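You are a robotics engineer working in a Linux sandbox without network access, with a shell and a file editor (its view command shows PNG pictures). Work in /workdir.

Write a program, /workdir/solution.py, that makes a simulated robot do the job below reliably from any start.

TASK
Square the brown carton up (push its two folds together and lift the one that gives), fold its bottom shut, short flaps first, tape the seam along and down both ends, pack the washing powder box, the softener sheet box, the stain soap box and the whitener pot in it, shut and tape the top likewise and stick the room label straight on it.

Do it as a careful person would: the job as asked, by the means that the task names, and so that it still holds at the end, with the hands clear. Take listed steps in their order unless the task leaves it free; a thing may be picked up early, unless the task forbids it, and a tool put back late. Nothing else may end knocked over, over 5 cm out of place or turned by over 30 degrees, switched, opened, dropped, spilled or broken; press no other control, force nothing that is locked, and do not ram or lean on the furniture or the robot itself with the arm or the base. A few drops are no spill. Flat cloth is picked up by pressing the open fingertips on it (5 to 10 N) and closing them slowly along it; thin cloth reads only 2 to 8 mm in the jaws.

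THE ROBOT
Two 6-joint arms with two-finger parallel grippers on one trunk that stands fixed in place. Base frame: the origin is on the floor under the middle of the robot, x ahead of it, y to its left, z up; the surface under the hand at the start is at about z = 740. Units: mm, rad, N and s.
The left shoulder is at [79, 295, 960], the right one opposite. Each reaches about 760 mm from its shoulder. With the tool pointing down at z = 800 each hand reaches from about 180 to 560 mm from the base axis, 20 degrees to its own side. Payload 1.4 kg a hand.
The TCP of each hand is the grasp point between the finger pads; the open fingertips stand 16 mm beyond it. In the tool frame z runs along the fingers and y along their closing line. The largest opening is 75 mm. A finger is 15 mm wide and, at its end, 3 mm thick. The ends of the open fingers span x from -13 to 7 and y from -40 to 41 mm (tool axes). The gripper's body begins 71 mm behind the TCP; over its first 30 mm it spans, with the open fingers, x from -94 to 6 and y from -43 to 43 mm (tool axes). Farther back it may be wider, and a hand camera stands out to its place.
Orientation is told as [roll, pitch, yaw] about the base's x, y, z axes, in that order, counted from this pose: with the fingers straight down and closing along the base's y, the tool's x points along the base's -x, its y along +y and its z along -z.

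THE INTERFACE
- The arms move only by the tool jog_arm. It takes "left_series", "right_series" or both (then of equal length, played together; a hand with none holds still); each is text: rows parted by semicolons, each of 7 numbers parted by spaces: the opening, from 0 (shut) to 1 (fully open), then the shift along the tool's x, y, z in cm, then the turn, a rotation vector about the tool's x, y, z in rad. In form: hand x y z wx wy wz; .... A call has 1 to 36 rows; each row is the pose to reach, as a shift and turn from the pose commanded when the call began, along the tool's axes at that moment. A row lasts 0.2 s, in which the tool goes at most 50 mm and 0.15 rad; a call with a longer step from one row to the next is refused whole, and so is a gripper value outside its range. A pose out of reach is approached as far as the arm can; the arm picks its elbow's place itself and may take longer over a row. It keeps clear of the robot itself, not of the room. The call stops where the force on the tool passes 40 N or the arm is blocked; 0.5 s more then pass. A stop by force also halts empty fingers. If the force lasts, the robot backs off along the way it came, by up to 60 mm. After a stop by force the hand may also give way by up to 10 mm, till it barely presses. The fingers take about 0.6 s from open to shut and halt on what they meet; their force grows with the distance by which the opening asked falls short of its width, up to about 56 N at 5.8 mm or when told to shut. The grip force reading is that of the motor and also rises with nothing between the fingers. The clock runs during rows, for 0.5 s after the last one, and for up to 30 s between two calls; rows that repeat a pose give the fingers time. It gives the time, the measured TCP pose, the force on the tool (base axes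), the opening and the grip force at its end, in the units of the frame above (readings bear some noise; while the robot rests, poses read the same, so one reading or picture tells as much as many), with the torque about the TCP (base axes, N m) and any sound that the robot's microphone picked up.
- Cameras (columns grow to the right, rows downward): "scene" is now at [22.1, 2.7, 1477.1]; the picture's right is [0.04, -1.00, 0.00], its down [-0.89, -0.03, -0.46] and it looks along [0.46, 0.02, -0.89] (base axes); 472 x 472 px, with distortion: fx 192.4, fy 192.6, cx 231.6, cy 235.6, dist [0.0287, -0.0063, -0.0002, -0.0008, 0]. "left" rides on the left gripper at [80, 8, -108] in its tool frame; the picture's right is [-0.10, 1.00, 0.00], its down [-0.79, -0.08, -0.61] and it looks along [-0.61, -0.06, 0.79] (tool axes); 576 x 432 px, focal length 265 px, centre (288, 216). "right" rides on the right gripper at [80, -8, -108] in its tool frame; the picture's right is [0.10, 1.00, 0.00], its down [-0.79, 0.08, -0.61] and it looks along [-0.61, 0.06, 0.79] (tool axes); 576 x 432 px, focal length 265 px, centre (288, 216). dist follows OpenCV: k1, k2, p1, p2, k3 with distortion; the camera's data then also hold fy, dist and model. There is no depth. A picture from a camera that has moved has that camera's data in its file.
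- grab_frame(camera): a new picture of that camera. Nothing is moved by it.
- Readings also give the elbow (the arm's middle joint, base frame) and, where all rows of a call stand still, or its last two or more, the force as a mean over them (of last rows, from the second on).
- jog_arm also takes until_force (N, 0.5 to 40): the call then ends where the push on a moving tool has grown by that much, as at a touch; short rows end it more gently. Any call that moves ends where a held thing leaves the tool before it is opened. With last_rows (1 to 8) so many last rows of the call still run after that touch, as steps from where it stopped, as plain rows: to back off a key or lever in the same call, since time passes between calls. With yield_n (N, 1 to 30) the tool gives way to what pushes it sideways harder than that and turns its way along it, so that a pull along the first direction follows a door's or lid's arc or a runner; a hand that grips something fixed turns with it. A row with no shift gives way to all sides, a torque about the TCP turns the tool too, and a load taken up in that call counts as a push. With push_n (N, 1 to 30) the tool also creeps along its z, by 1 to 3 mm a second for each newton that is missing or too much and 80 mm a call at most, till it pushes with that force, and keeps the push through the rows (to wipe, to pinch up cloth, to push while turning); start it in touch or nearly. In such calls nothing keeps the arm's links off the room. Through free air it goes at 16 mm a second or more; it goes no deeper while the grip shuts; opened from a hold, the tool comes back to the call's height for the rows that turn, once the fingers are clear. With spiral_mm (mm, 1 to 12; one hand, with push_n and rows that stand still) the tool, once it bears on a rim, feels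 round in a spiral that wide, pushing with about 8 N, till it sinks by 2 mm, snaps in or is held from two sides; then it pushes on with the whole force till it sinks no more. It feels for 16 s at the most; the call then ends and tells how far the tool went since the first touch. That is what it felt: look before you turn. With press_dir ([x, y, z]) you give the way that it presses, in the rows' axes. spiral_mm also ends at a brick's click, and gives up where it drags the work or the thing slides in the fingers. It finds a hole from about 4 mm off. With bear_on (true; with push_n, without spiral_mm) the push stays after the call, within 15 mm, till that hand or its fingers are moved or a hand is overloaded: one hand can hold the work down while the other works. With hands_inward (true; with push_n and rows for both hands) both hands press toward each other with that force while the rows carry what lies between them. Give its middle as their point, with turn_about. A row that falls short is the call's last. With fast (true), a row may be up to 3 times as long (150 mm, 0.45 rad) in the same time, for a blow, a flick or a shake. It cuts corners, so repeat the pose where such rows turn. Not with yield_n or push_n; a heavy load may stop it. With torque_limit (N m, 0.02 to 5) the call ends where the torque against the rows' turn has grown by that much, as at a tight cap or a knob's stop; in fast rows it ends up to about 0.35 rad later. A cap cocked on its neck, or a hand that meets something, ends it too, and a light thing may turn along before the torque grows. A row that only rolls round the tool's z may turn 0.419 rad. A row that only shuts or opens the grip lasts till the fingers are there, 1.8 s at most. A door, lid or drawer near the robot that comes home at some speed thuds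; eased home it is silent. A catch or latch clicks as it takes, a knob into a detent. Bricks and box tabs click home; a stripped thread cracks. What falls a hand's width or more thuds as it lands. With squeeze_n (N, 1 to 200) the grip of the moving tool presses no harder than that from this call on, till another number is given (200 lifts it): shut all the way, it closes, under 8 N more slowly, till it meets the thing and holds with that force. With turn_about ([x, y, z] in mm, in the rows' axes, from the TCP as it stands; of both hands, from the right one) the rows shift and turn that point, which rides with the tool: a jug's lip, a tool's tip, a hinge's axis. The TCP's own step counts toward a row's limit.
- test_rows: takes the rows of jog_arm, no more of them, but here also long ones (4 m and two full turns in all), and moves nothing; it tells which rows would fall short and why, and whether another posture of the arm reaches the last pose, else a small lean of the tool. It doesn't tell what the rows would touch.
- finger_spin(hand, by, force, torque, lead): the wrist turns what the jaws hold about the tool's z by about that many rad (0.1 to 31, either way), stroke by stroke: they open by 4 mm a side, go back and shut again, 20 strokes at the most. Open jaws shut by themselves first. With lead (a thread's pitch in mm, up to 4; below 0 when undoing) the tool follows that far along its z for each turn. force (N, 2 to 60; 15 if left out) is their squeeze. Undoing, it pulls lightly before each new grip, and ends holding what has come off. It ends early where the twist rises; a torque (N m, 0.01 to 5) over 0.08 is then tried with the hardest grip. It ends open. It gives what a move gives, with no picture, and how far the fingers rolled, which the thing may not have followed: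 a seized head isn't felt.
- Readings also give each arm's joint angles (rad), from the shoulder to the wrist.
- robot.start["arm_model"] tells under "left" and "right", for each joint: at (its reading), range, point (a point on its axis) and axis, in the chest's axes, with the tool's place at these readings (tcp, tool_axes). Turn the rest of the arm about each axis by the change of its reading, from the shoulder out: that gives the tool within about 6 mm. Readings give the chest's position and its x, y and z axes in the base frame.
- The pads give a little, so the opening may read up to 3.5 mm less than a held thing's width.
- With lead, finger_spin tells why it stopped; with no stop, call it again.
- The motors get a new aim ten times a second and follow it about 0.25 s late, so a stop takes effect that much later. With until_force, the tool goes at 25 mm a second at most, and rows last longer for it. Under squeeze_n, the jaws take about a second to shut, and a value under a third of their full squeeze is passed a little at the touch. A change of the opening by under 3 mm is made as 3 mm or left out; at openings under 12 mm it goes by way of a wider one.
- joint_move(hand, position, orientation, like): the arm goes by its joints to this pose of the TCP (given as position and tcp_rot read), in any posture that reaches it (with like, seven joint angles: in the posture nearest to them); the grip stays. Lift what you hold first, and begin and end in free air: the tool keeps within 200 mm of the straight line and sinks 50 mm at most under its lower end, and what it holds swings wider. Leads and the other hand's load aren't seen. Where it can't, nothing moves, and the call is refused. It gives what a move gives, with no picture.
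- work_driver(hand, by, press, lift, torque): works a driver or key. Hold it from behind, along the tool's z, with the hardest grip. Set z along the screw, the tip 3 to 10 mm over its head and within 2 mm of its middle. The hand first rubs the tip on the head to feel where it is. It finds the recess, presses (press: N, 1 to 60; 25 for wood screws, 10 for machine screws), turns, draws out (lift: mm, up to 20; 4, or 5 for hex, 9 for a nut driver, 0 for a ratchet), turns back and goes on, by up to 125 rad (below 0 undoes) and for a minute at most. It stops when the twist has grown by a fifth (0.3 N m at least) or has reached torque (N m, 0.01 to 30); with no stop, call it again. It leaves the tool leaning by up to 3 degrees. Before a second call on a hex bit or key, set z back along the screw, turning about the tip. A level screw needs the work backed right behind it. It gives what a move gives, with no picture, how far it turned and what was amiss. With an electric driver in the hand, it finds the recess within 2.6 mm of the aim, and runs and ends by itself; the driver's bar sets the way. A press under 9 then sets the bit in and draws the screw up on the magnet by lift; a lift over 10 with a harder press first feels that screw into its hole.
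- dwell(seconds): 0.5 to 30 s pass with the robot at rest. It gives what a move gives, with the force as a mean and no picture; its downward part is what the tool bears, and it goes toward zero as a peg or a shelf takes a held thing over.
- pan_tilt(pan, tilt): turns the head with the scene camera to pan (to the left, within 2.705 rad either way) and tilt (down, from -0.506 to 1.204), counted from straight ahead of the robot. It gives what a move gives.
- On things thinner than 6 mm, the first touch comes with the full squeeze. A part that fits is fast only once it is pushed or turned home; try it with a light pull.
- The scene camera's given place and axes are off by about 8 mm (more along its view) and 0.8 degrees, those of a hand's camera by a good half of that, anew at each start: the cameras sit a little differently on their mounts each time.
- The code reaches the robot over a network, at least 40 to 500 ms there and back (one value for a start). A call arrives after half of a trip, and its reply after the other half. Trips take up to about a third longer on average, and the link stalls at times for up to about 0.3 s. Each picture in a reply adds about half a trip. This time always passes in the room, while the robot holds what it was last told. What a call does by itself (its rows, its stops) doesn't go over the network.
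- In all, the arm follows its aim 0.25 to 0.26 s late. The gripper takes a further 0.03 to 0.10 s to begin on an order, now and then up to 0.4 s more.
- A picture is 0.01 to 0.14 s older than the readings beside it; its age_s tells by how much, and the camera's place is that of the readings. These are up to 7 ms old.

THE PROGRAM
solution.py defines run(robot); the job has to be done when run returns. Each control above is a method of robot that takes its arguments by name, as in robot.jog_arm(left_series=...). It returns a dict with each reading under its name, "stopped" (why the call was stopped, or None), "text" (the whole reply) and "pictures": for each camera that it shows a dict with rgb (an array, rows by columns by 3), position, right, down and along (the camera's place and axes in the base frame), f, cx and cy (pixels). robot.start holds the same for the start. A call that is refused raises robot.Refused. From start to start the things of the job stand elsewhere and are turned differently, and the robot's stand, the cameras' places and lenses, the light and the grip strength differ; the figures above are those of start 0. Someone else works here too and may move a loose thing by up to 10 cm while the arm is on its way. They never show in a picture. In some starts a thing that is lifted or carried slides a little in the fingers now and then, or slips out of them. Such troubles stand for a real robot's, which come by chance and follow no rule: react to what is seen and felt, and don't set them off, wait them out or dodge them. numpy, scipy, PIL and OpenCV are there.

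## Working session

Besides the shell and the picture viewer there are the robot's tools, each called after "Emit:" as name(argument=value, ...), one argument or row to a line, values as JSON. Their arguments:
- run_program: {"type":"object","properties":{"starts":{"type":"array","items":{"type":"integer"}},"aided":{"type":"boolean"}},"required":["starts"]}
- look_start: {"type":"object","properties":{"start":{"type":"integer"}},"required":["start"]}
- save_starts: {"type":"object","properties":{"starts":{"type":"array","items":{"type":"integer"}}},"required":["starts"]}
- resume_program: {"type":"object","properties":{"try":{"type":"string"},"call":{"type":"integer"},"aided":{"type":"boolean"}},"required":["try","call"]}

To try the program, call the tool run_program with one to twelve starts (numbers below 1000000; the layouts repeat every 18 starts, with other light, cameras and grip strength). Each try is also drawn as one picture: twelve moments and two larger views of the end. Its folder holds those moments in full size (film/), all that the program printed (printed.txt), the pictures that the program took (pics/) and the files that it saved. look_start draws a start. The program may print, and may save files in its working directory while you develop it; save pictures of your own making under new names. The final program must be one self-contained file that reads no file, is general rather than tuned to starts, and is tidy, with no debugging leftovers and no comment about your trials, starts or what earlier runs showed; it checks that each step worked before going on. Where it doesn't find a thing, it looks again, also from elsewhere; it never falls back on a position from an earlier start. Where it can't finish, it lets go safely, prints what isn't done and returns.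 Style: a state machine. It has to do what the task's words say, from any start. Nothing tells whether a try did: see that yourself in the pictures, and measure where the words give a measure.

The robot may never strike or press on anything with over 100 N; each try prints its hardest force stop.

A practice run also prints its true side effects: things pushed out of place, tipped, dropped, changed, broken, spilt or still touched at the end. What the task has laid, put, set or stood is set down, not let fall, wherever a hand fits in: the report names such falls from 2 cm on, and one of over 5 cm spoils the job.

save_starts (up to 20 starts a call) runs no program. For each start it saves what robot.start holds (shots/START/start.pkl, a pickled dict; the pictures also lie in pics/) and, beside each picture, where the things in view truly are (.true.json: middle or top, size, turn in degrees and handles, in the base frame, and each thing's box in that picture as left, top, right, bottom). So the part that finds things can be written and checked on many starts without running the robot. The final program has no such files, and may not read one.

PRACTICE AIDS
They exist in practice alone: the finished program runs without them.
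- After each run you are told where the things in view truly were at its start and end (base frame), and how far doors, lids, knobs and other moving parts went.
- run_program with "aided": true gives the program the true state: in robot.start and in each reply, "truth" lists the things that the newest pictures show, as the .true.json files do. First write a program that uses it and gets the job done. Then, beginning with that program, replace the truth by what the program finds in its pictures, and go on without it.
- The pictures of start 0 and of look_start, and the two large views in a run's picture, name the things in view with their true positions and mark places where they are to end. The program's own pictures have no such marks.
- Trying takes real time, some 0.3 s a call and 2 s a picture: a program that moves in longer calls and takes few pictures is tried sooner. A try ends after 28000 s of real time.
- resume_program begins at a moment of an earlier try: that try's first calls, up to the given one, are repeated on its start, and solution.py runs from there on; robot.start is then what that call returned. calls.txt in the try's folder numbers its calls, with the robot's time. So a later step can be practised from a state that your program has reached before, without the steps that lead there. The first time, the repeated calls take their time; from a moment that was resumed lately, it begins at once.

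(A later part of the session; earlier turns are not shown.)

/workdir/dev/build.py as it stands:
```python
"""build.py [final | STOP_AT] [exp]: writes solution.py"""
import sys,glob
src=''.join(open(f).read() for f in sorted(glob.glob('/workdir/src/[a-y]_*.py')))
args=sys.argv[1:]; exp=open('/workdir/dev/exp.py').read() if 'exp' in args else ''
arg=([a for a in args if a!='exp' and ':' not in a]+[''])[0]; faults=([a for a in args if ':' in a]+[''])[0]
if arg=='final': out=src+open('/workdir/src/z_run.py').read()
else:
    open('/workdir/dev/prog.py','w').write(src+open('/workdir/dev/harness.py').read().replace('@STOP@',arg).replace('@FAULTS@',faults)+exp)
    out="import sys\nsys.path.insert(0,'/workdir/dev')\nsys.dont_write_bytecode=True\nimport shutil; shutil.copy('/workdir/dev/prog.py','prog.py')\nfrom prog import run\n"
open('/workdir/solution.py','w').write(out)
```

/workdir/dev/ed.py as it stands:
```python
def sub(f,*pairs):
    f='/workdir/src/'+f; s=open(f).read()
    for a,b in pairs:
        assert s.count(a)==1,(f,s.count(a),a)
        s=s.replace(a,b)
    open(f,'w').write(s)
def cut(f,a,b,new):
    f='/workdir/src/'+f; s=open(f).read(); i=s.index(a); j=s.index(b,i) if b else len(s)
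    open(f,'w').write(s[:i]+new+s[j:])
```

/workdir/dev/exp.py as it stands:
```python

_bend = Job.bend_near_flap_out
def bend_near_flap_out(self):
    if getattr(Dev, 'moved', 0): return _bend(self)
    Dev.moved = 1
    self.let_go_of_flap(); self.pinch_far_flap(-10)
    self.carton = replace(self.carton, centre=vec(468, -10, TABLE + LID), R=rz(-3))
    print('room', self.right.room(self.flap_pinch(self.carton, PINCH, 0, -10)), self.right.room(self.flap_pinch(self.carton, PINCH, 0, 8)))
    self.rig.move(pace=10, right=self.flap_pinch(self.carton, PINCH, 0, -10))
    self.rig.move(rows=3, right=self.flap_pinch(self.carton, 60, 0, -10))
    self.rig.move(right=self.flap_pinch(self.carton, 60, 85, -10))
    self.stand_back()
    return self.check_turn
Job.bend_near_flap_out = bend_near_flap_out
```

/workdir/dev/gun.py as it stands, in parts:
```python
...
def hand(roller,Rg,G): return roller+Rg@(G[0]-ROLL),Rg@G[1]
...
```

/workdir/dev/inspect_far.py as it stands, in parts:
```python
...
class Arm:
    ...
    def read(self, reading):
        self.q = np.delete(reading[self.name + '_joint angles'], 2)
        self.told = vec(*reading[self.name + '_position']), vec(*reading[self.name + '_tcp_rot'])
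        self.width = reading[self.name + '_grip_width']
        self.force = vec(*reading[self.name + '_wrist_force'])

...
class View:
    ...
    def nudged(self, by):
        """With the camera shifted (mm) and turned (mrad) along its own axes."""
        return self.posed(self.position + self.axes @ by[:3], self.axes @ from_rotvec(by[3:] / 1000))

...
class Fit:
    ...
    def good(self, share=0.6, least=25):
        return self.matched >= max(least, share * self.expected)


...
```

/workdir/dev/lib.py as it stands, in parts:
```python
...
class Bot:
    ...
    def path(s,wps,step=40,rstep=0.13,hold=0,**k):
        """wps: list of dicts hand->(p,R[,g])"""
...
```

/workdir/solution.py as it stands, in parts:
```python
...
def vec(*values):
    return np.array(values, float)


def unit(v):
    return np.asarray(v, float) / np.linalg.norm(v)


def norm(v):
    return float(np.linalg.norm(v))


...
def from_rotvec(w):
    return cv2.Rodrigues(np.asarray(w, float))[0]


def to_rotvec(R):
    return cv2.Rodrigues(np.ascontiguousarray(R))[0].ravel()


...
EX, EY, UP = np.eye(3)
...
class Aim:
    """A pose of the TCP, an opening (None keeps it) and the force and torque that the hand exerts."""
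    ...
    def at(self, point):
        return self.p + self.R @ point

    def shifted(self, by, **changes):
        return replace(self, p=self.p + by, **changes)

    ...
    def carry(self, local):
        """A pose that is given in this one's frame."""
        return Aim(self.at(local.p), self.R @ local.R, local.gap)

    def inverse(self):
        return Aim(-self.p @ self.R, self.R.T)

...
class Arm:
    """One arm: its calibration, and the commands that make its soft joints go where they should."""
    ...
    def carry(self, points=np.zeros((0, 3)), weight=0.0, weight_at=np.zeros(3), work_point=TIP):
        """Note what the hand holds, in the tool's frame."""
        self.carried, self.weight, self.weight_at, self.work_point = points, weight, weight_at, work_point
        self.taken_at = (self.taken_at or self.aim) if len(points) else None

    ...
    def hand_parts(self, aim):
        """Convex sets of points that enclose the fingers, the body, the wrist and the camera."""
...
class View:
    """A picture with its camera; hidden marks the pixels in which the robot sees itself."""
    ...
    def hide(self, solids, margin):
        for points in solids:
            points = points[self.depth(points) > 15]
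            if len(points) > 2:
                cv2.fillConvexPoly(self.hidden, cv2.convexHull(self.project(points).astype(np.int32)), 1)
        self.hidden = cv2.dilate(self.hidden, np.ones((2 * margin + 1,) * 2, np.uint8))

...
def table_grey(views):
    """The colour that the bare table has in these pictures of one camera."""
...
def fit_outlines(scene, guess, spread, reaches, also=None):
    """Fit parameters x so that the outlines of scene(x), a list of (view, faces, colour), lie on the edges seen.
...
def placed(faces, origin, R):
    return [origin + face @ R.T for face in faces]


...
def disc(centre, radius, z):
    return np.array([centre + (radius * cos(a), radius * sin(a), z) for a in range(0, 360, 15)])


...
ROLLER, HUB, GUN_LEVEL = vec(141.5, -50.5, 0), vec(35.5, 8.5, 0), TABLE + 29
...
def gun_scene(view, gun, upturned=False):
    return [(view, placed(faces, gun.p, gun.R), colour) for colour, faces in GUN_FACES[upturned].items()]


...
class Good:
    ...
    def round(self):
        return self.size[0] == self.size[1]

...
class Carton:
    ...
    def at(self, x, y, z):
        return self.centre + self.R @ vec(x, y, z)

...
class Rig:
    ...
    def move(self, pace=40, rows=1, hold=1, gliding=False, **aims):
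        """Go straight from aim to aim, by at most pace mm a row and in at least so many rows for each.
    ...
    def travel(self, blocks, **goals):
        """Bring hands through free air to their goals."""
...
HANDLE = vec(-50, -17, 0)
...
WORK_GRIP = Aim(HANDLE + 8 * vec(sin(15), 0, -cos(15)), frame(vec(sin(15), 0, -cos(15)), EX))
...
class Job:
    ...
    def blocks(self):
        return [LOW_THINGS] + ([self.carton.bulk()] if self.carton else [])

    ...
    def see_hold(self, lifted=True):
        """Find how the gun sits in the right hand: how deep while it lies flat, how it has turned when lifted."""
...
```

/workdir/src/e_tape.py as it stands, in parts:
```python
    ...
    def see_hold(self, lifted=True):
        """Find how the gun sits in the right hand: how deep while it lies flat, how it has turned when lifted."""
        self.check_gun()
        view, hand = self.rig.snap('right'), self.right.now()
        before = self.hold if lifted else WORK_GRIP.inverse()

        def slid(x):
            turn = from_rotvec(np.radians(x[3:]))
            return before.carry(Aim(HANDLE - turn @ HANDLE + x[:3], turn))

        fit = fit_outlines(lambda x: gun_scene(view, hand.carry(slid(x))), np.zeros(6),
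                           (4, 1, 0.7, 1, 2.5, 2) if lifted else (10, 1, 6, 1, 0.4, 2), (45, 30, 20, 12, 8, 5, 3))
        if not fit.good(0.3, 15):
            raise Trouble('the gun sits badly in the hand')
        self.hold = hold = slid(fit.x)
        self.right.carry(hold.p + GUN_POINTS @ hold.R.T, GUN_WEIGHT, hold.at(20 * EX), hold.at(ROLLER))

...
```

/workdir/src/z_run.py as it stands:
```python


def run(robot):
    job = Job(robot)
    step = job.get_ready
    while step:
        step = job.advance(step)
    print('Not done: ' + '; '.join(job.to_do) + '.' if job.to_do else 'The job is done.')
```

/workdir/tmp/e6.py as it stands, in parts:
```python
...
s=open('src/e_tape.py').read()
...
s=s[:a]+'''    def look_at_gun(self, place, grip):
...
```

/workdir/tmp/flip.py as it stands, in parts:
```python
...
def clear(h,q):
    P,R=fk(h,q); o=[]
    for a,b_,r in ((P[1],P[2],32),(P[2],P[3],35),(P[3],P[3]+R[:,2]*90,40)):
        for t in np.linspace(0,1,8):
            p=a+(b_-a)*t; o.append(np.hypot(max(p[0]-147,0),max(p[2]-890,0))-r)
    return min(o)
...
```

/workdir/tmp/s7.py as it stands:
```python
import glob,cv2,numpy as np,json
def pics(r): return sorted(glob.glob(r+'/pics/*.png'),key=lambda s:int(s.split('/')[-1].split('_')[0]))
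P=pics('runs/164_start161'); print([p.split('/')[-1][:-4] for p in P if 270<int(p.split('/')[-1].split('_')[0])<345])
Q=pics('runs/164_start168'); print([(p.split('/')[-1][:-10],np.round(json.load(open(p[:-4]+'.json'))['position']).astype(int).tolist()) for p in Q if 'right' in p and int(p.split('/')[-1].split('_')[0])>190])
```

```bash
cd /workdir && cat >> tmp/s7.py <<'E'
sc=[p for p in P if 'scene' in p and 330<int(p.split('/')[-1].split('_')[0])<375]; print(sc)
a=[cv2.resize(cv2.imread(p)[160:280,160:320],(576,432),interpolation=cv2.INTER_CUBIC) for p in sc[:3]]
b=[cv2.imread('runs/164_start168/pics/%s_right.png'%n) for n in (260,276,379)]
cv2.imwrite('tmp/o.png',np.vstack([np.hstack(a),np.hstack(b)]))
E
python tmp/s7.py | tail -1; grep -n "^def fit_outlines" -B48 -A34 src/b_see.py
```

```text
['runs/164_start161/pics/333_scene.png', 'runs/164_start161/pics/354_scene.png', 'runs/164_start161/pics/361_scene.png']
150-        spots, first = [], 0
151-        for face in faces:
152-            for i in range(len(face)):
153-                a, b = first + i, first + (i + 1) % len(face)
154-                count = int(np.clip(norm(corners[b] - corners[a]) / 6, 1, 20))
155-                spots += [(a, b, (k + 0.5) / count) for k in range(count)]
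156-            first += len(face)
157-        a, b, t = np.array(spots).T
158-        self.a, self.b, self.t = a.astype(int), b.astype(int), t[:, None]
159-        pixels = self.pixels(view, faces)
160-        normal = (corners[self.b] - corners[self.a])[:, ::-1] * (1, -1)
161-        normal /= np.linalg.norm(normal, axis=1, keepdims=True) + 1e-9
162-        painted = view.paint(faces)
163-        ahead, behind = (view.sample(painted, pixels + s * normal, 1) for s in (2, -2))
164-        normal *= np.sign(behind - ahead)[:, None]
165-        keep = (np.minimum(ahead, behind) < 0.05) & (np.maximum(ahead, behind) > 0.5)
166-        keep &= view.sample(view.hidden, pixels, 1) < 0.01
167-        self.expected = int(keep.sum())
168-
169-        steps = np.arange(-reach - 2, reach + 2.1, 0.5)
170-        lines = pixels[:, None] + steps[:, None] * normal[:, None]
171-        fall = -2 * gaussian_filter1d(view.sample(view.share(colour), lines), 2, axis=1, order=1)
172-        fall[view.sample(view.hidden, lines + 2 * normal[:, None], 1) > 0.01] = 0
173-        best = 3 + (fall * np.exp(-0.5 * (steps / reach) ** 2))[:, 3:-3].argmax(1)
174-        before, peak, after = (fall[np.arange(len(best)), best + k] for k in (-1, 0, 1))
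175-        keep &= (peak > 0.07) & (peak >= before) & (peak >= after) & (before * after > 0)
176-        offset = steps[best] + 0.25 * (before - after) / np.minimum(before - 2 * peak + after, -1e-9)
177-        self.a, self.b, self.t, self.normal = self.a[keep], self.b[keep], self.t[keep], normal[keep]
178-        self.found = (pixels + offset[:, None] * normal)[keep]
179-
180-    def pixels(self, view, faces):
181-        corners = np.vstack(faces)
182-        return view.project(corners[self.a] * (1 - self.t) + corners[self.b] * self.t)
183-
184-    def misses(self, view, faces):
185-        return ((self.pixels(view, faces) - self.found) * self.normal).sum(1)
186-
187-
188-@dataclass
189-class Fit:
190-    x: np.ndarray
191-    matched: int
192-    expected: int
193-
194-    def good(self, share=0.6, least=25):
195-        return self.matched >= max(least, share * self.expected)
196-
197-
198:def fit_outlines(scene, guess, spread, reaches, also=None):
199-    """Fit parameters x so that the outlines of scene(x), a list of (view, faces, colour), lie on the edges seen.
200-
201-    spread is how far x may be from the guess, reaches are the search widths (px) of the rounds, and also(x)
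202-    may give further misses.
203-    """
204-    guess, spread = np.asarray(guess, float), np.asarray(spread, float)
205-    x = guess.copy()
206-    for reach in reaches:
207-        edges = [Edges(*item, reach) for item in scene(x)]
208-
209-        def misses(values):
210-            parts = [e.misses(view, faces) for e, (view, faces, _) in zip(edges, scene(values))]
211-            return np.concatenate(parts + ([also(values)] if also else []))
212-
213-        now = misses(x)
214-        slopes = np.column_stack([(misses(x + step) - now) * 100 for step in np.diag(spread) / 100])
215-        step, noise = np.zeros(len(x)), max(1.2, reach / 4)
216-        for _ in range(6):
217-            weights = 1 / (1 + ((now + slopes @ step) / noise) ** 2) / noise ** 2
218-            step = -np.linalg.solve(slopes.T @ (weights[:, None] * slopes) + np.eye(len(x)),
219-                                    slopes.T @ (weights * now) + (x - guess) / spread)
220-        x = x + step * spread
221-    return Fit(x, int((np.abs(misses(x)) < 1.6).sum()), sum(e.expected for e in edges))
222-
223-
224-def best_overlap(scene, candidates, purity=0.5):
225-    """The candidate whose faces cover most of their colour and least else."""
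226-    def gain(x):
227-        total = 0.0
228-        for view, faces, colour in scene(x):
229-            inside = (view.paint(faces) > view.hidden)
230-            total += (view.share(colour)[inside] - purity).sum() / view.focal[0] ** 2
231-        return total
232-    return max(candidates, key=gain)
```

View /workdir/tmp/o.png

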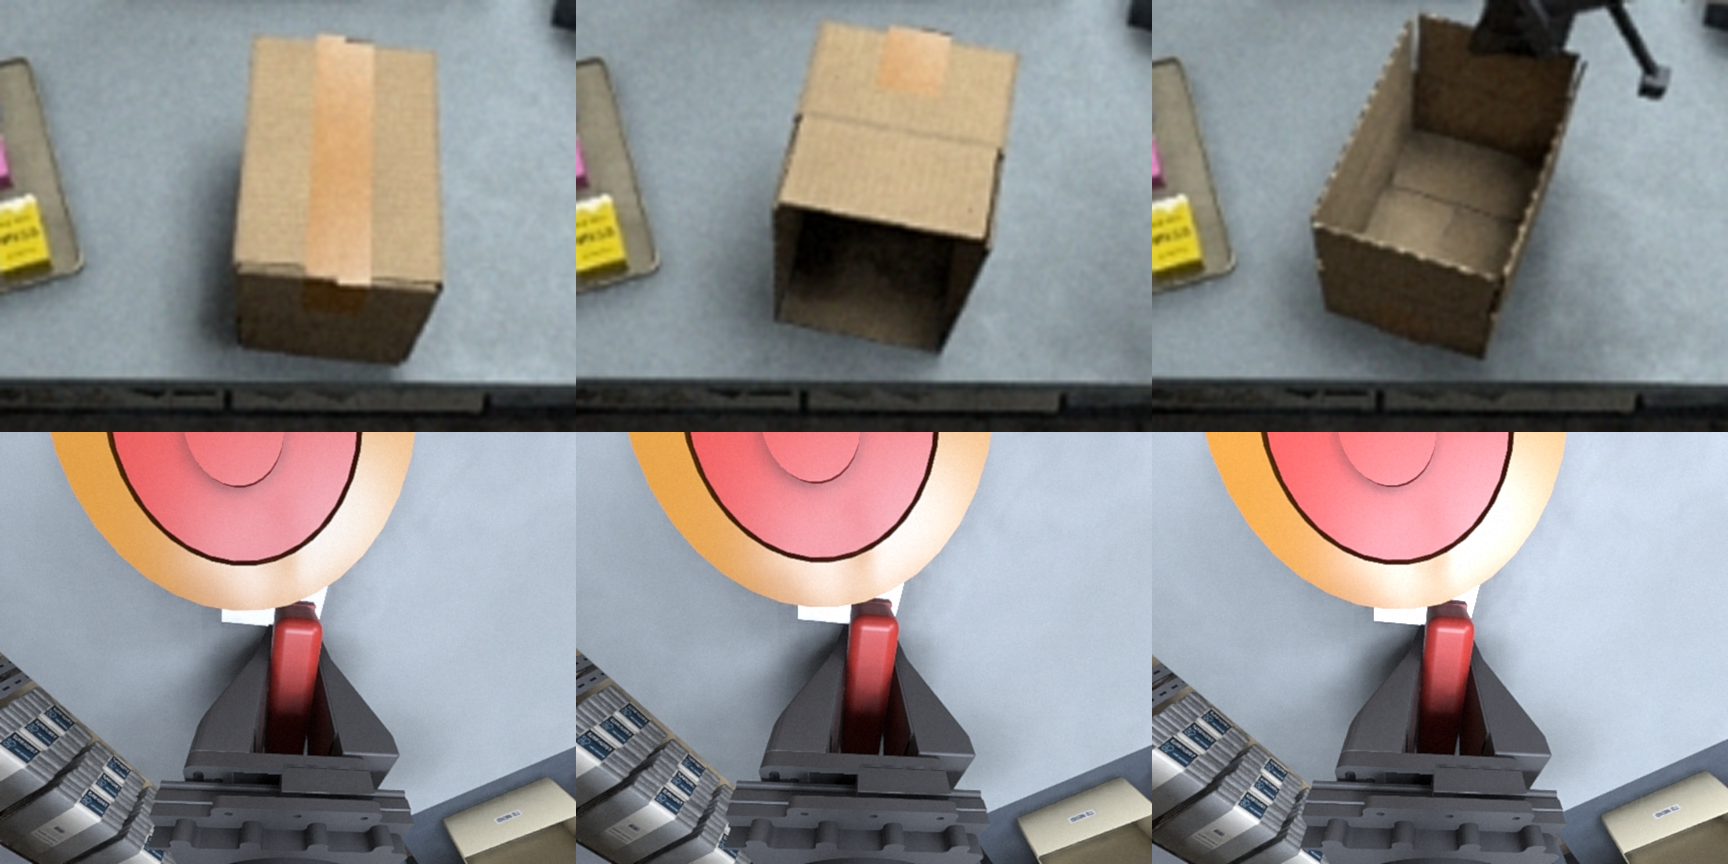

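```bash
cd /workdir && grep -n "to_do\|self.tries" src/*.py | cut -c1-150; python dev/build.py >/dev/null; cp bak/solution_162.py solution.py; cat > tmp/h1.py <<'E'
"""see_hold(lifted=False) on the pictures of final runs, with and without the dark ring"""
import sys,glob,json,cv2,numpy as np,os
sys.dont_write_bytecode=True; sys.path.insert(0,'/workdir/bak')
from solution_162 import *
from multiprocessing import Pool
def load(p):
    j=json.load(open(p[:-4]+'.json')); j['rgb']=cv2.imread(p)[...,::-1]; return View(j)
AX=np.column_stack([unit(vec(.1,1,0)),unit(vec(-.79,.08,-.61)),unit(vec(-.61,.06,.79))]); u,_,vt=np.linalg.svd(AX); AX=u@vt
def one(r):
    pics=sorted(glob.glob(r+'/pics/*right.png'),key=lambda s:int(s.split('/')[-1].split('_')[0])); V=[load(p) for p in pics]
    white=table_grey(V[1:13]); out=[]
    for k,(p,v) in enumerate(zip(pics,V)):
        if k<13: continue
        v.white=white; lifted=V[k-1].position[2]<905 and v.position[2]>1020
        if not (v.position[2]<905 and v.position[1]<-300 or lifted): continue
        R=v.axes@AX.T; hand=Aim(v.position-R@vec(80,-8,-108),R,22)
        A=Arm.__new__(Arm); A.side=-1; A.carried=np.zeros((0,3)); v.hide(A.hand_parts(hand)[:4],6)
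        v.shares['lit']=np.clip((v.rgb/v.white).max(2),0,1).astype(np.float32)
        before=WORK_GRIP.inverse()
        def slid(x):
            turn=from_rotvec(np.radians(x[3:])); return before.carry(Aim(HANDLE-turn@HANDLE+x[:3],turn))
        fits=[]
        for ring in (0,1):
            def scene(x):
                g=hand.carry(slid(x)); return gun_scene([v],g) if 0 else gun_scene(v,g)+[(v,placed([disc(HUB,37,23.5)],g.p,g.R),'lit')]*ring
            if lifted: before=last[ring]
            f=fit_outlines(scene,np.zeros(6),(4,1,.7,1,2.5,2) if lifted else (10,1,6,1,.4,2),(45,30,20,12,8,5,3)); fits.append((f,slid(f.x)))
        last=[h for _,h in fits]
        out.append((p[5:],lifted,fits[0][0].matched,fits[0][0].expected,fits[1][0].matched,fits[1][0].expected,(last[1].at(ROLLER)-last[0].at(ROLLER))@last[0].R))
    return out
if __name__=='__main__':
    with Pool(6) as P: O=sum(P.map(one,sorted(glob.glob('runs/16[24]_*')+glob.glob('runs/154_*'))),[])
    for l in (False,True):
        S=[o for o in O if o[1]==l]; D=np.array([o[6] for o in S]); print('lifted',l,len(S),'mean',D.mean(0).round(2),'sd',D.std(0).round(2),'max',abs(D).max(0).round(1))
        for o in sorted(S,key=lambda o:o[2]/max(1,o[3]))[:14]: print('  ',o[0],*o[2:6],o[6].round(1))
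        print('  worst new',sorted(round(o[4]/max(1,o[5]),2) for o in S)[:8])
        for o in sorted(S,key=lambda o:-norm(o[6]))[:4]: print('  far',o[0],*o[2:6],o[6].round(1))
E
python tmp/h1.py
```

```text
src/d_job.py:62:        self.tries = Counter()
src/d_job.py:64:        self.to_do = list(PARTS)
src/d_job.py:69:        if part in self.to_do:
src/d_job.py:70:            self.to_do.remove(part)
src/d_job.py:287:        jaws, tilt = ((17, 23), (14, 23), (CLOSED, 5), (21, 23))[self.tries['opening'] % 4]
src/d_job.py:288:        self.tries['opening'] += 1
src/e_tape.py:187:        if self.taping() in self.to_do:
src/g_pack.py:80:        self.tries['shift_good'] += 1
src/g_pack.py:81:        if self.tries['shift_good'] > TRIES:
src/g_pack.py:107:        rig, guess, aside = self.rig, self.places[good], (0, 25, -25)[self.tries['pick_good'] % 3]
src/y_recover.py:10:        self.tries[step.__name__] += 1
src/y_recover.py:11:        hopeless = self.tries[step.__name__] > TRIES
src/z_run.py:8:    print('Not done: ' + '; '.join(job.to_do) + '.' if job.to_do else 'The job is done.')
lifted False 87 mean [-0.38 -1.55  0.83] sd [2.23 5.95 3.94] max [10.7 27.  18.1]
   154_start141/pics/241_right.png 47 243 162 294 [-10.7 -27.   17.4]
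   154_start141/pics/585_right.png 50 248 141 298 [ -9.7 -26.7  18.1]
   154_start144/pics/589_right.png 50 225 143 302 [ -6.6 -23.5  16.4]
   154_start145/pics/619_right.png 57 239 157 302 [ -9.1 -25.   14.9]
   154_start145/pics/248_right.png 60 240 133 294 [ -9.4 -25.   16.4]
   154_start143/pics/270_right.png 106 250 132 304 [ 0.4  0.2 -0.2]
   154_start143/pics/585_right.png 109 252 140 304 [ 0.  -0.2 -0.4]
   164_start160/pics/558_right.png 110 251 140 306 [-0.1 -0.2 -1.2]
   162_start148/pics/258_right.png 106 238 133 286 [-0.1 -0.6  1. ]
   162_start149/pics/619_right.png 108 241 141 292 [ 0.  -0.5 -0.3]
   164_start167/pics/572_right.png 115 254 158 300 [-0.8 -1.5 -0.7]
   162_start148/pics/570_right.png 106 233 127 286 [0.8 0.9 0.2]
   164_start167/pics/590_right.png 113 246 152 302 [-0.3 -0.7 -0.5]
   154_start139/pics/256_right.png 117 254 163 310 [-0.4 -0.8 -0.4]
  worst new [0.4, 0.41, 0.41, 0.42, 0.43, 0.43, 0.43, 0.43]
  far 154_start141/pics/241_right.png 47 243 162 294 [-10.7 -27.   17.4]
  far 154_start141/pics/585_right.png 50 248 141 298 [ -9.7 -26.7  18.1]
  far 154_start145/pics/248_right.png 60 240 133 294 [ -9.4 -25.   16.4]
  far 154_start145/pics/619_right.png 57 239 157 302 [ -9.1 -25.   14.9]
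lifted True 77 mean [-0.51 -0.39 -2.35] sd [1.34 1.51 4.86] max [ 6.2  6.  22.4]
   154_start147/pics/257_right.png 16 230 21 300 [-1.5  4.5  5.2]
   154_start145/pics/253_right.png 113 256 195 298 [ -3.7  -3.3 -16.6]
   154_start141/pics/246_right.png 119 260 163 294 [ -5.8  -4.8 -19.5]
   154_start141/pics/589_right.png 127 264 164 296 [ -6.2  -6.  -19.3]
   154_start145/pics/623_right.png 131 249 167 286 [ -5.7  -2.3 -22.4]
   164_start167/pics/594_right.png 122 226 162 262 [-0.7 -1.9  1.7]
   154_start144/pics/593_right.png 149 267 187 300 [ -1.6   0.6 -17.5]
   164_start170/pics/256_right.png 141 252 173 310 [ 0.7  2.3 -4.3]
   162_start153/pics/575_right.png 141 243 159 296 [-0.1  0.1 -2.2]
   164_start163/pics/854_right.png 140 239 173 290 [-0.4 -0.2 -2.7]
   162_start152/pics/254_right.png 149 249 184 302 [0.5 0.3 1.4]
   164_start166/pics/304_right.png 151 250 166 300 [ 0.   0.2 -1.2]
   164_start170/pics/584_right.png 154 252 174 310 [ 1.5  3.6 -4.2]
   164_start167/pics/256_right.png 151 245 171 296 [-0.   0.5 -3.7]
  worst new [0.07, 0.52, 0.52, 0.53, 0.54, 0.54, 0.55, 0.55]
  far 154_start145/pics/623_right.png 131 249 167 286 [ -5.7  -2.3 -22.4]
  far 154_start141/pics/589_right.png 127 264 164 296 [ -6.2  -6.  -19.3]
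  far 154_start141/pics/246_right.png 119 260 163 294 [ -5.8  -4.8 -19.5]
  far 154_start144/pics/593_right.png 149 267 187 300 [ -1.6   0.6 -17.5]
```

```bash
cd /workdir && python - <<'E'
s=open('tmp/h1.py').read()
a=s.index("        fits=[]"); b=s.index("    return out")
s=s[:a]+'''        if lifted: continue
        rng=np.random.default_rng(k); res=[]
        for t in range(6):
            w=v.nudged(rng.normal(size=6)*(2,2,4,4,4,4)); row=[]
            for ring in (0,1):
                def scene(x):
                    g=hand.carry(slid(x)); return gun_scene(w,g)+[(w,placed([disc(HUB,37,23.5)],g.p,g.R),'lit')]*ring
                f=fit_outlines(scene,np.zeros(6),(10,1,6,1,.4,2),(45,30,20,12,8,5,3)); row+=[f.matched/f.expected,*(slid(f.x).at(ROLLER)@before.R)]
            res.append(row)
        out.append((p[5:],np.array(res)))
    return out
if __name__=='__main__':
    with Pool(6) as P: O=sum(P.map(one,sorted(glob.glob('runs/16[24]_*')+glob.glob('runs/154_*'))),[])
    A=np.vstack([o[1] for o in O]); print(len(A),'bad old',(A[:,0]<.3).sum(),'bad new',(A[:,4]<.3).sum(),'both',((A[:,0]<.3)&(A[:,4]<.3)).sum())
    G=A[(A[:,0]>.3)&(A[:,4]>.3)]; D=G[:,5:]-G[:,1:4]; print(D.mean(0).round(2),D.std(0).round(2),abs(D).max(0).round(1))
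    for p,r in O:
        if (r[:,[0,4]]<.3).any() or '168' in p: print(p,r[:,0].round(2),r[:,4].round(2))
'''
open('tmp/h2.py','w').write(s)
E
python tmp/h2.py
```

```text
522 bad old 37 bad new 4 both 4
[ 0.18 -0.01 -0.15] [0.41 0.7  0.52] [3.2 5.6 2.6]
154_start141/pics/241_right.png [0.48 0.51 0.19 0.21 0.2  0.21] [0.47 0.56 0.5  0.46 0.49 0.48]
154_start141/pics/585_right.png [0.21 0.18 0.24 0.22 0.17 0.2 ] [0.5  0.52 0.5  0.47 0.5  0.48]
154_start144/pics/589_right.png [0.6  0.55 0.19 0.6  0.61 0.63] [0.45 0.55 0.51 0.47 0.51 0.51]
154_start145/pics/248_right.png [0.48 0.5  0.27 0.25 0.21 0.25] [0.45 0.4  0.46 0.43 0.45 0.47]
154_start145/pics/619_right.png [0.24 0.26 0.24 0.23 0.27 0.21] [0.56 0.58 0.56 0.55 0.52 0.53]
154_start146/pics/257_right.png [0.5  0.55 0.57 0.25 0.21 0.56] [0.44 0.48 0.46 0.42 0.52 0.48]
164_start168/pics/260_right.png [0.59 0.61 0.64 0.22 0.24 0.72] [0.57 0.58 0.57 0.61 0.55 0.64]
164_start168/pics/276_right.png [0.24 0.56 0.55 0.64 0.65 0.58] [0.54 0.49 0.53 0.6  0.55 0.6 ]
164_start168/pics/379_right.png [0.58 0.58 0.56 0.58 0.23 0.62] [0.59 0.53 0.55 0.58 0.57 0.52]
164_start168/pics/394_right.png [0.64 0.24 0.21 0.7  0.65 0.26] [0.6  0.18 0.19 0.59 0.58 0.57]
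164_start168/pics/409_right.png [0.2  0.64 0.62 0.52 0.23 0.18] [0.61 0.55 0.6  0.51 0.59 0.17]
164_start168/pics/747_right.png [0.2  0.64 0.46 0.55 0.2  0.58] [0.21 0.53 0.46 0.6  0.6  0.57]
164_start168/pics/762_right.png [0.63 0.58 0.45 0.25 0.63 0.65] [0.58 0.53 0.42 0.56 0.56 0.57]
164_start168/pics/777_right.png [0.62 0.23 0.63 0.59 0.58 0.58] [0.51 0.57 0.55 0.55 0.51 0.53]
```

```bash
cd /workdir && python - <<'E'
s=open('tmp/h2.py').read()
a=s.index("            for ring in (0,1):"); b=s.index("            res.append(row)")
s=s[:a]+'''            for ring,k0 in ((0,0),(0,1),(0,2),(0,3),(1,0),(1,2)):
                def scene(x):
                    g=hand.carry(slid(x)); return gun_scene(w,g)+[(w,placed([disc(HUB,37,23.5)],g.p,g.R),'lit')]*ring
                f=fit_outlines(scene,np.zeros(6),(10,1,6,1,.4,2),(45,30,20,12,8,5,3)[k0:]); row+=[f.matched/f.expected]
'''+s[b:s.index("    A=np.vstack")]+'''    A=np.vstack([o[1] for o in O])<.3; print(len(A),A.sum(0),(A&A[:,:1]).sum(0),(A[:,4]&A[:,5]).sum(),A[:,:4].all(1).sum())
'''
open('tmp/h3.py','w').write(s)
E
python tmp/h3.py
```

```text
522 [37  3  4  3  4  4] [37  1  0  0  4  0] 0 0
```

```bash
cd /workdir && cat > tmp/e1.py <<'E'
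import sys; sys.path.insert(0,'dev')
from ed import sub,cut
cut('e_tape.py',"        fit = fit_outlines(lambda x: gun_scene(view, hand.carry(slid(x)))","        if not fit.good(0.3, 15):",
"""        spread = (4, 1, 0.7, 1, 2.5, 2) if lifted else (10, 1, 6, 1, 0.4, 2)
        fits = [fit_outlines(lambda x: gun_scene(view, hand.carry(slid(x))), np.zeros(6), spread,
                             (*widest, 20, 12, 8, 5, 3)) for widest in ((45, 30), ())]
        fit = max(fits, key=lambda fit: fit.matched)
""")
sub('d_job.py',("""            self.to_do.remove(part)
""","""            self.to_do.remove(part)
            self.tries.clear()
"""))
E
python tmp/e1.py; sed -n 40,150p src/g_pack.py
```

```text
        def see(view):
            self.places.update({other: self.see_good(view, other) for other in GOODS[len(self.packed):]
                                if self.places.get(other) is None})
            return self.places[good]

        self.park('left')
        self.places.clear()
        self.search(good.name, see, self.left, ((380, 330), (560, 300), (420, 120)))
        if self.goods_middle is None:
            self.goods_middle = np.mean([place[:2] for place in self.places.values() if place is not None], axis=0)

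    def goods_but(self, good):
        """Blocks for the other goods that have been seen lying about."""
        poses = {other: other.lying(*place) for other, place in self.places.items()
                 if other not in (good, *self.packed) and place is not None}
        return [Block(pose.p, pose.R, vec(*other.size) / 2) for other, pose in poses.items()]

    def grip_for(self, good):
        """The hold across a good that the arm reaches and that leans most nearly as it must in the carton, or None."""
        blocks, place = self.rig.fixed + [TABLE_TOP, replace(self.carton, upper=(0, 0, 0, 0)).bulk()], self.places[good]
        others = [replace(panel, half=panel.half + 6) for panel in self.carton.panels()] + self.goods_but(good)
        tips = good.lying(*place).at(UP * (good.size[2] / 2 - (22 if good.round else 16)))
        options = []
        for turn, lean, roll in grid(range(0, 360, 20 if good.round else 180), range(-47, 29, 5), (0, -8, 8, -13, 13)):
            Y = rz(place[2] + turn)
            aim = put(tips + Y @ EX * (good.size[0] - good.size[1]) / 5, Y @ tool(roll, lean),
                      min(OPEN, good.size[1] + 22))
            options.append((abs(lean - PACK_LEAN) + 2 * abs(roll) + abs(wrap(place[2] + turn + 20)) / 30, aim))
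        options.sort(key=lambda option: option[0])
        for berth in (24, 13):
            for _, aim in options:
                if (self.left.room(aim, blocks) > 4 and self.left.room(aim.shifted(25 * UP), blocks + others) > 4
                        and self.left.room(aim.shifted(70 * UP), blocks + others) > 4
                        and PLATFORM.distance(np.vstack(self.left.hand_parts(aim))).min() > berth):
                    return aim
        return None

    def shift_good(self):
        """Slide a good that the fingers cannot get round into the clear, under a fingertip."""
        rig, good = self.rig, GOODS[len(self.packed)]
        self.tries['shift_good'] += 1
        if self.tries['shift_good'] > TRIES:
            raise Trouble(f'the {good.name} is out of reach')
        pose, others = good.lying(*self.places[good]), self.goods_but(good)
        rim = pose.p + (good.rim(0) - 10 * UP) @ pose.R.T

        def gap(by):
            return min([35] + [other.distance(rim + by).min() for other in others])

        def cost(by):
            return 0.3 * norm((pose.p + by)[:2] - self.goods_middle) - gap(by) - min(8, gap(by / 3), gap(by / 1.5))

        by = min((rz(way) @ EX * far for way, far in grid(range(0, 360, 30), (30, 50))), key=cost)
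        top, blocks = pose.at(good.size[2] / 2 * UP) - 6 * unit(by), rig.fixed + self.carton.panels() + others
        ends = top + 25 * UP, top + 25 * UP + by
        R = max((tool(0, lean, yaw) for lean, yaw in grid((-15, 5, -35, 25), (0, 35, -35, 70))),
                key=lambda R: min(20, *(self.left.room(put(end, R, CLOSED), blocks) for end in ends)))
        rig.travel(self.blocks(), left=put(top + 80 * UP, R, CLOSED))
        rig.follow(1, left=[put(top + 40 * UP, R, CLOSED), put(top + 15 * UP, R, CLOSED)])
        rig.follow(1, pressing=True, left=[put(top + by * t, R, CLOSED, 2.5 * (t > 0) * unit(by) - 5 * UP)
                                           for t in np.linspace(0, 1, 5)])
        rig.move(rows=2, hold=0, left=[self.left.now().shifted(rise * UP, gap=CLOSED) for rise in (5, 90)])
        self.places.clear()
        return self.pick_good

    def look_at_good(self, good, aim):
        """See a good from above its hold; tells whether it lies about where it was thought to."""
        rig, guess, aside = self.rig, self.places[good], (0, 25, -25)[self.tries['pick_good'] % 3]
        looks = [aim.shifted(rise * UP + aim.R @ vec(back, aside, -25), gap=OPEN)
                 for rise, back in ((70, 22), (85, 10), (100, 0))]
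        rig.travel(self.blocks(), left=max(looks, key=lambda look: min(20, self.left.room(look, rig.fixed))))
        place = self.places[good] = self.see_good(rig.snap('left'), good)
        if place is None:
            raise Trouble(f'the {good.name} is not where it was')
        return norm(place[:2] - guess[:2]) < 25 and (good.round or abs(wrap(place[2] - guess[2], 180)) < 20)

    def pick_good(self):
        """Take the next good from where it lies."""
        rig, good = self.rig, GOODS[len(self.packed)]
        if self.places.get(good) is None:
            self.find_good(good)
        if self.carton.holds(good.lying(*self.places[good]).p):
            return self.count_good
        looks, sure = 0, False
        while (aim := self.grip_for(good)) and not sure and looks < 3:
            looks, sure = looks + 1, self.look_at_good(good, aim)
        if aim is None:
            return self.shift_good
        rig.move(pace=25, hold=0, left=aim.shifted(35 * UP))
        for way, repeats in (([aim.shifted(25 * UP), aim], 0), ([aim], 1)):
            rig.follow(repeats, left=way)
            if self.left.now().p[2] > aim.p[2] + 8:
                raise Trouble(f'a finger came down on the {good.name}')
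        rig.grip(self.left, GOODS_SQUEEZE)
        hand, pose = self.left.now(), good.lying(*self.places[good])
        ahead = np.cross(hand.R[:, 1], UP)
        self.good_hold = hold = hand.inverse().carry(Aim(pose.p, frame(np.cross(ahead, hand.R[:, 1]), ahead)))
        hold.p[1] = 0
        self.left.carry(hold.p + good.corners() @ hold.R.T, 1.0, hold.p)
        self.places[good] = None
        self.check_holding(good)
        rig.move(pace=20, left=self.left.aim.shifted(70 * UP))
        self.check_holding(good)
        return self.stow_good

    def check_holding(self, good):
        if abs(self.left.width - good.size[1] + 1) > 6:
            self.left.carry()
            raise Trouble(f'the {good.name} is not in the hand')

    def stow_good(self):
```

```bash
cd /workdir && cat > tmp/e1.py <<'E'
import sys; sys.path.insert(0,'dev')
from ed import sub,cut
sub('g_pack.py',("""            return self.shift_good
        rig.move(pace=25, hold=0, left=aim.shifted(35 * UP))
""","""            return self.shift_good
        if norm(to_rotvec(aim.R.T @ self.left.aim.R)) > 0.8:
            rig.travel(self.blocks(), left=aim.shifted(70 * UP))
        rig.move(pace=25, hold=0, left=aim.shifted(35 * UP))
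"""))
E
python tmp/e1.py; python dev/build.py && python dev/dry2.py 3 | tail -1 | tail -c 120; python dev/build.py final; awk 'length>120' solution.py; grep -n "Dev\.\|open(\|truth" solution.py; diff bak/solution_162.py solution.py; cp solution.py bak/solution_165.py; cp -r src bak/src_165
```

```text
return_gun@550 straighten_carton@561 take_label@563 stick_label@576 press_label@595 end@617 clock 1182 real 18   TODO 0
1076a1077
>             self.tries.clear()
1730,1731c1731,1734
<         fit = fit_outlines(lambda x: gun_scene(view, hand.carry(slid(x))), np.zeros(6),
<                            (4, 1, 0.7, 1, 2.5, 2) if lifted else (10, 1, 6, 1, 0.4, 2), (45, 30, 20, 12, 8, 5, 3))
---
>         spread = (4, 1, 0.7, 1, 2.5, 2) if lifted else (10, 1, 6, 1, 0.4, 2)
>         fits = [fit_outlines(lambda x: gun_scene(view, hand.carry(slid(x))), np.zeros(6), spread,
>                              (*widest, 20, 12, 8, 5, 3)) for widest in ((45, 30), ())]
>         fit = max(fits, key=lambda fit: fit.matched)
2239a2243,2244
>         if norm(to_rotvec(aim.R.T @ self.left.aim.R)) > 0.8:
>             rig.travel(self.blocks(), left=aim.shifted(70 * UP))
```

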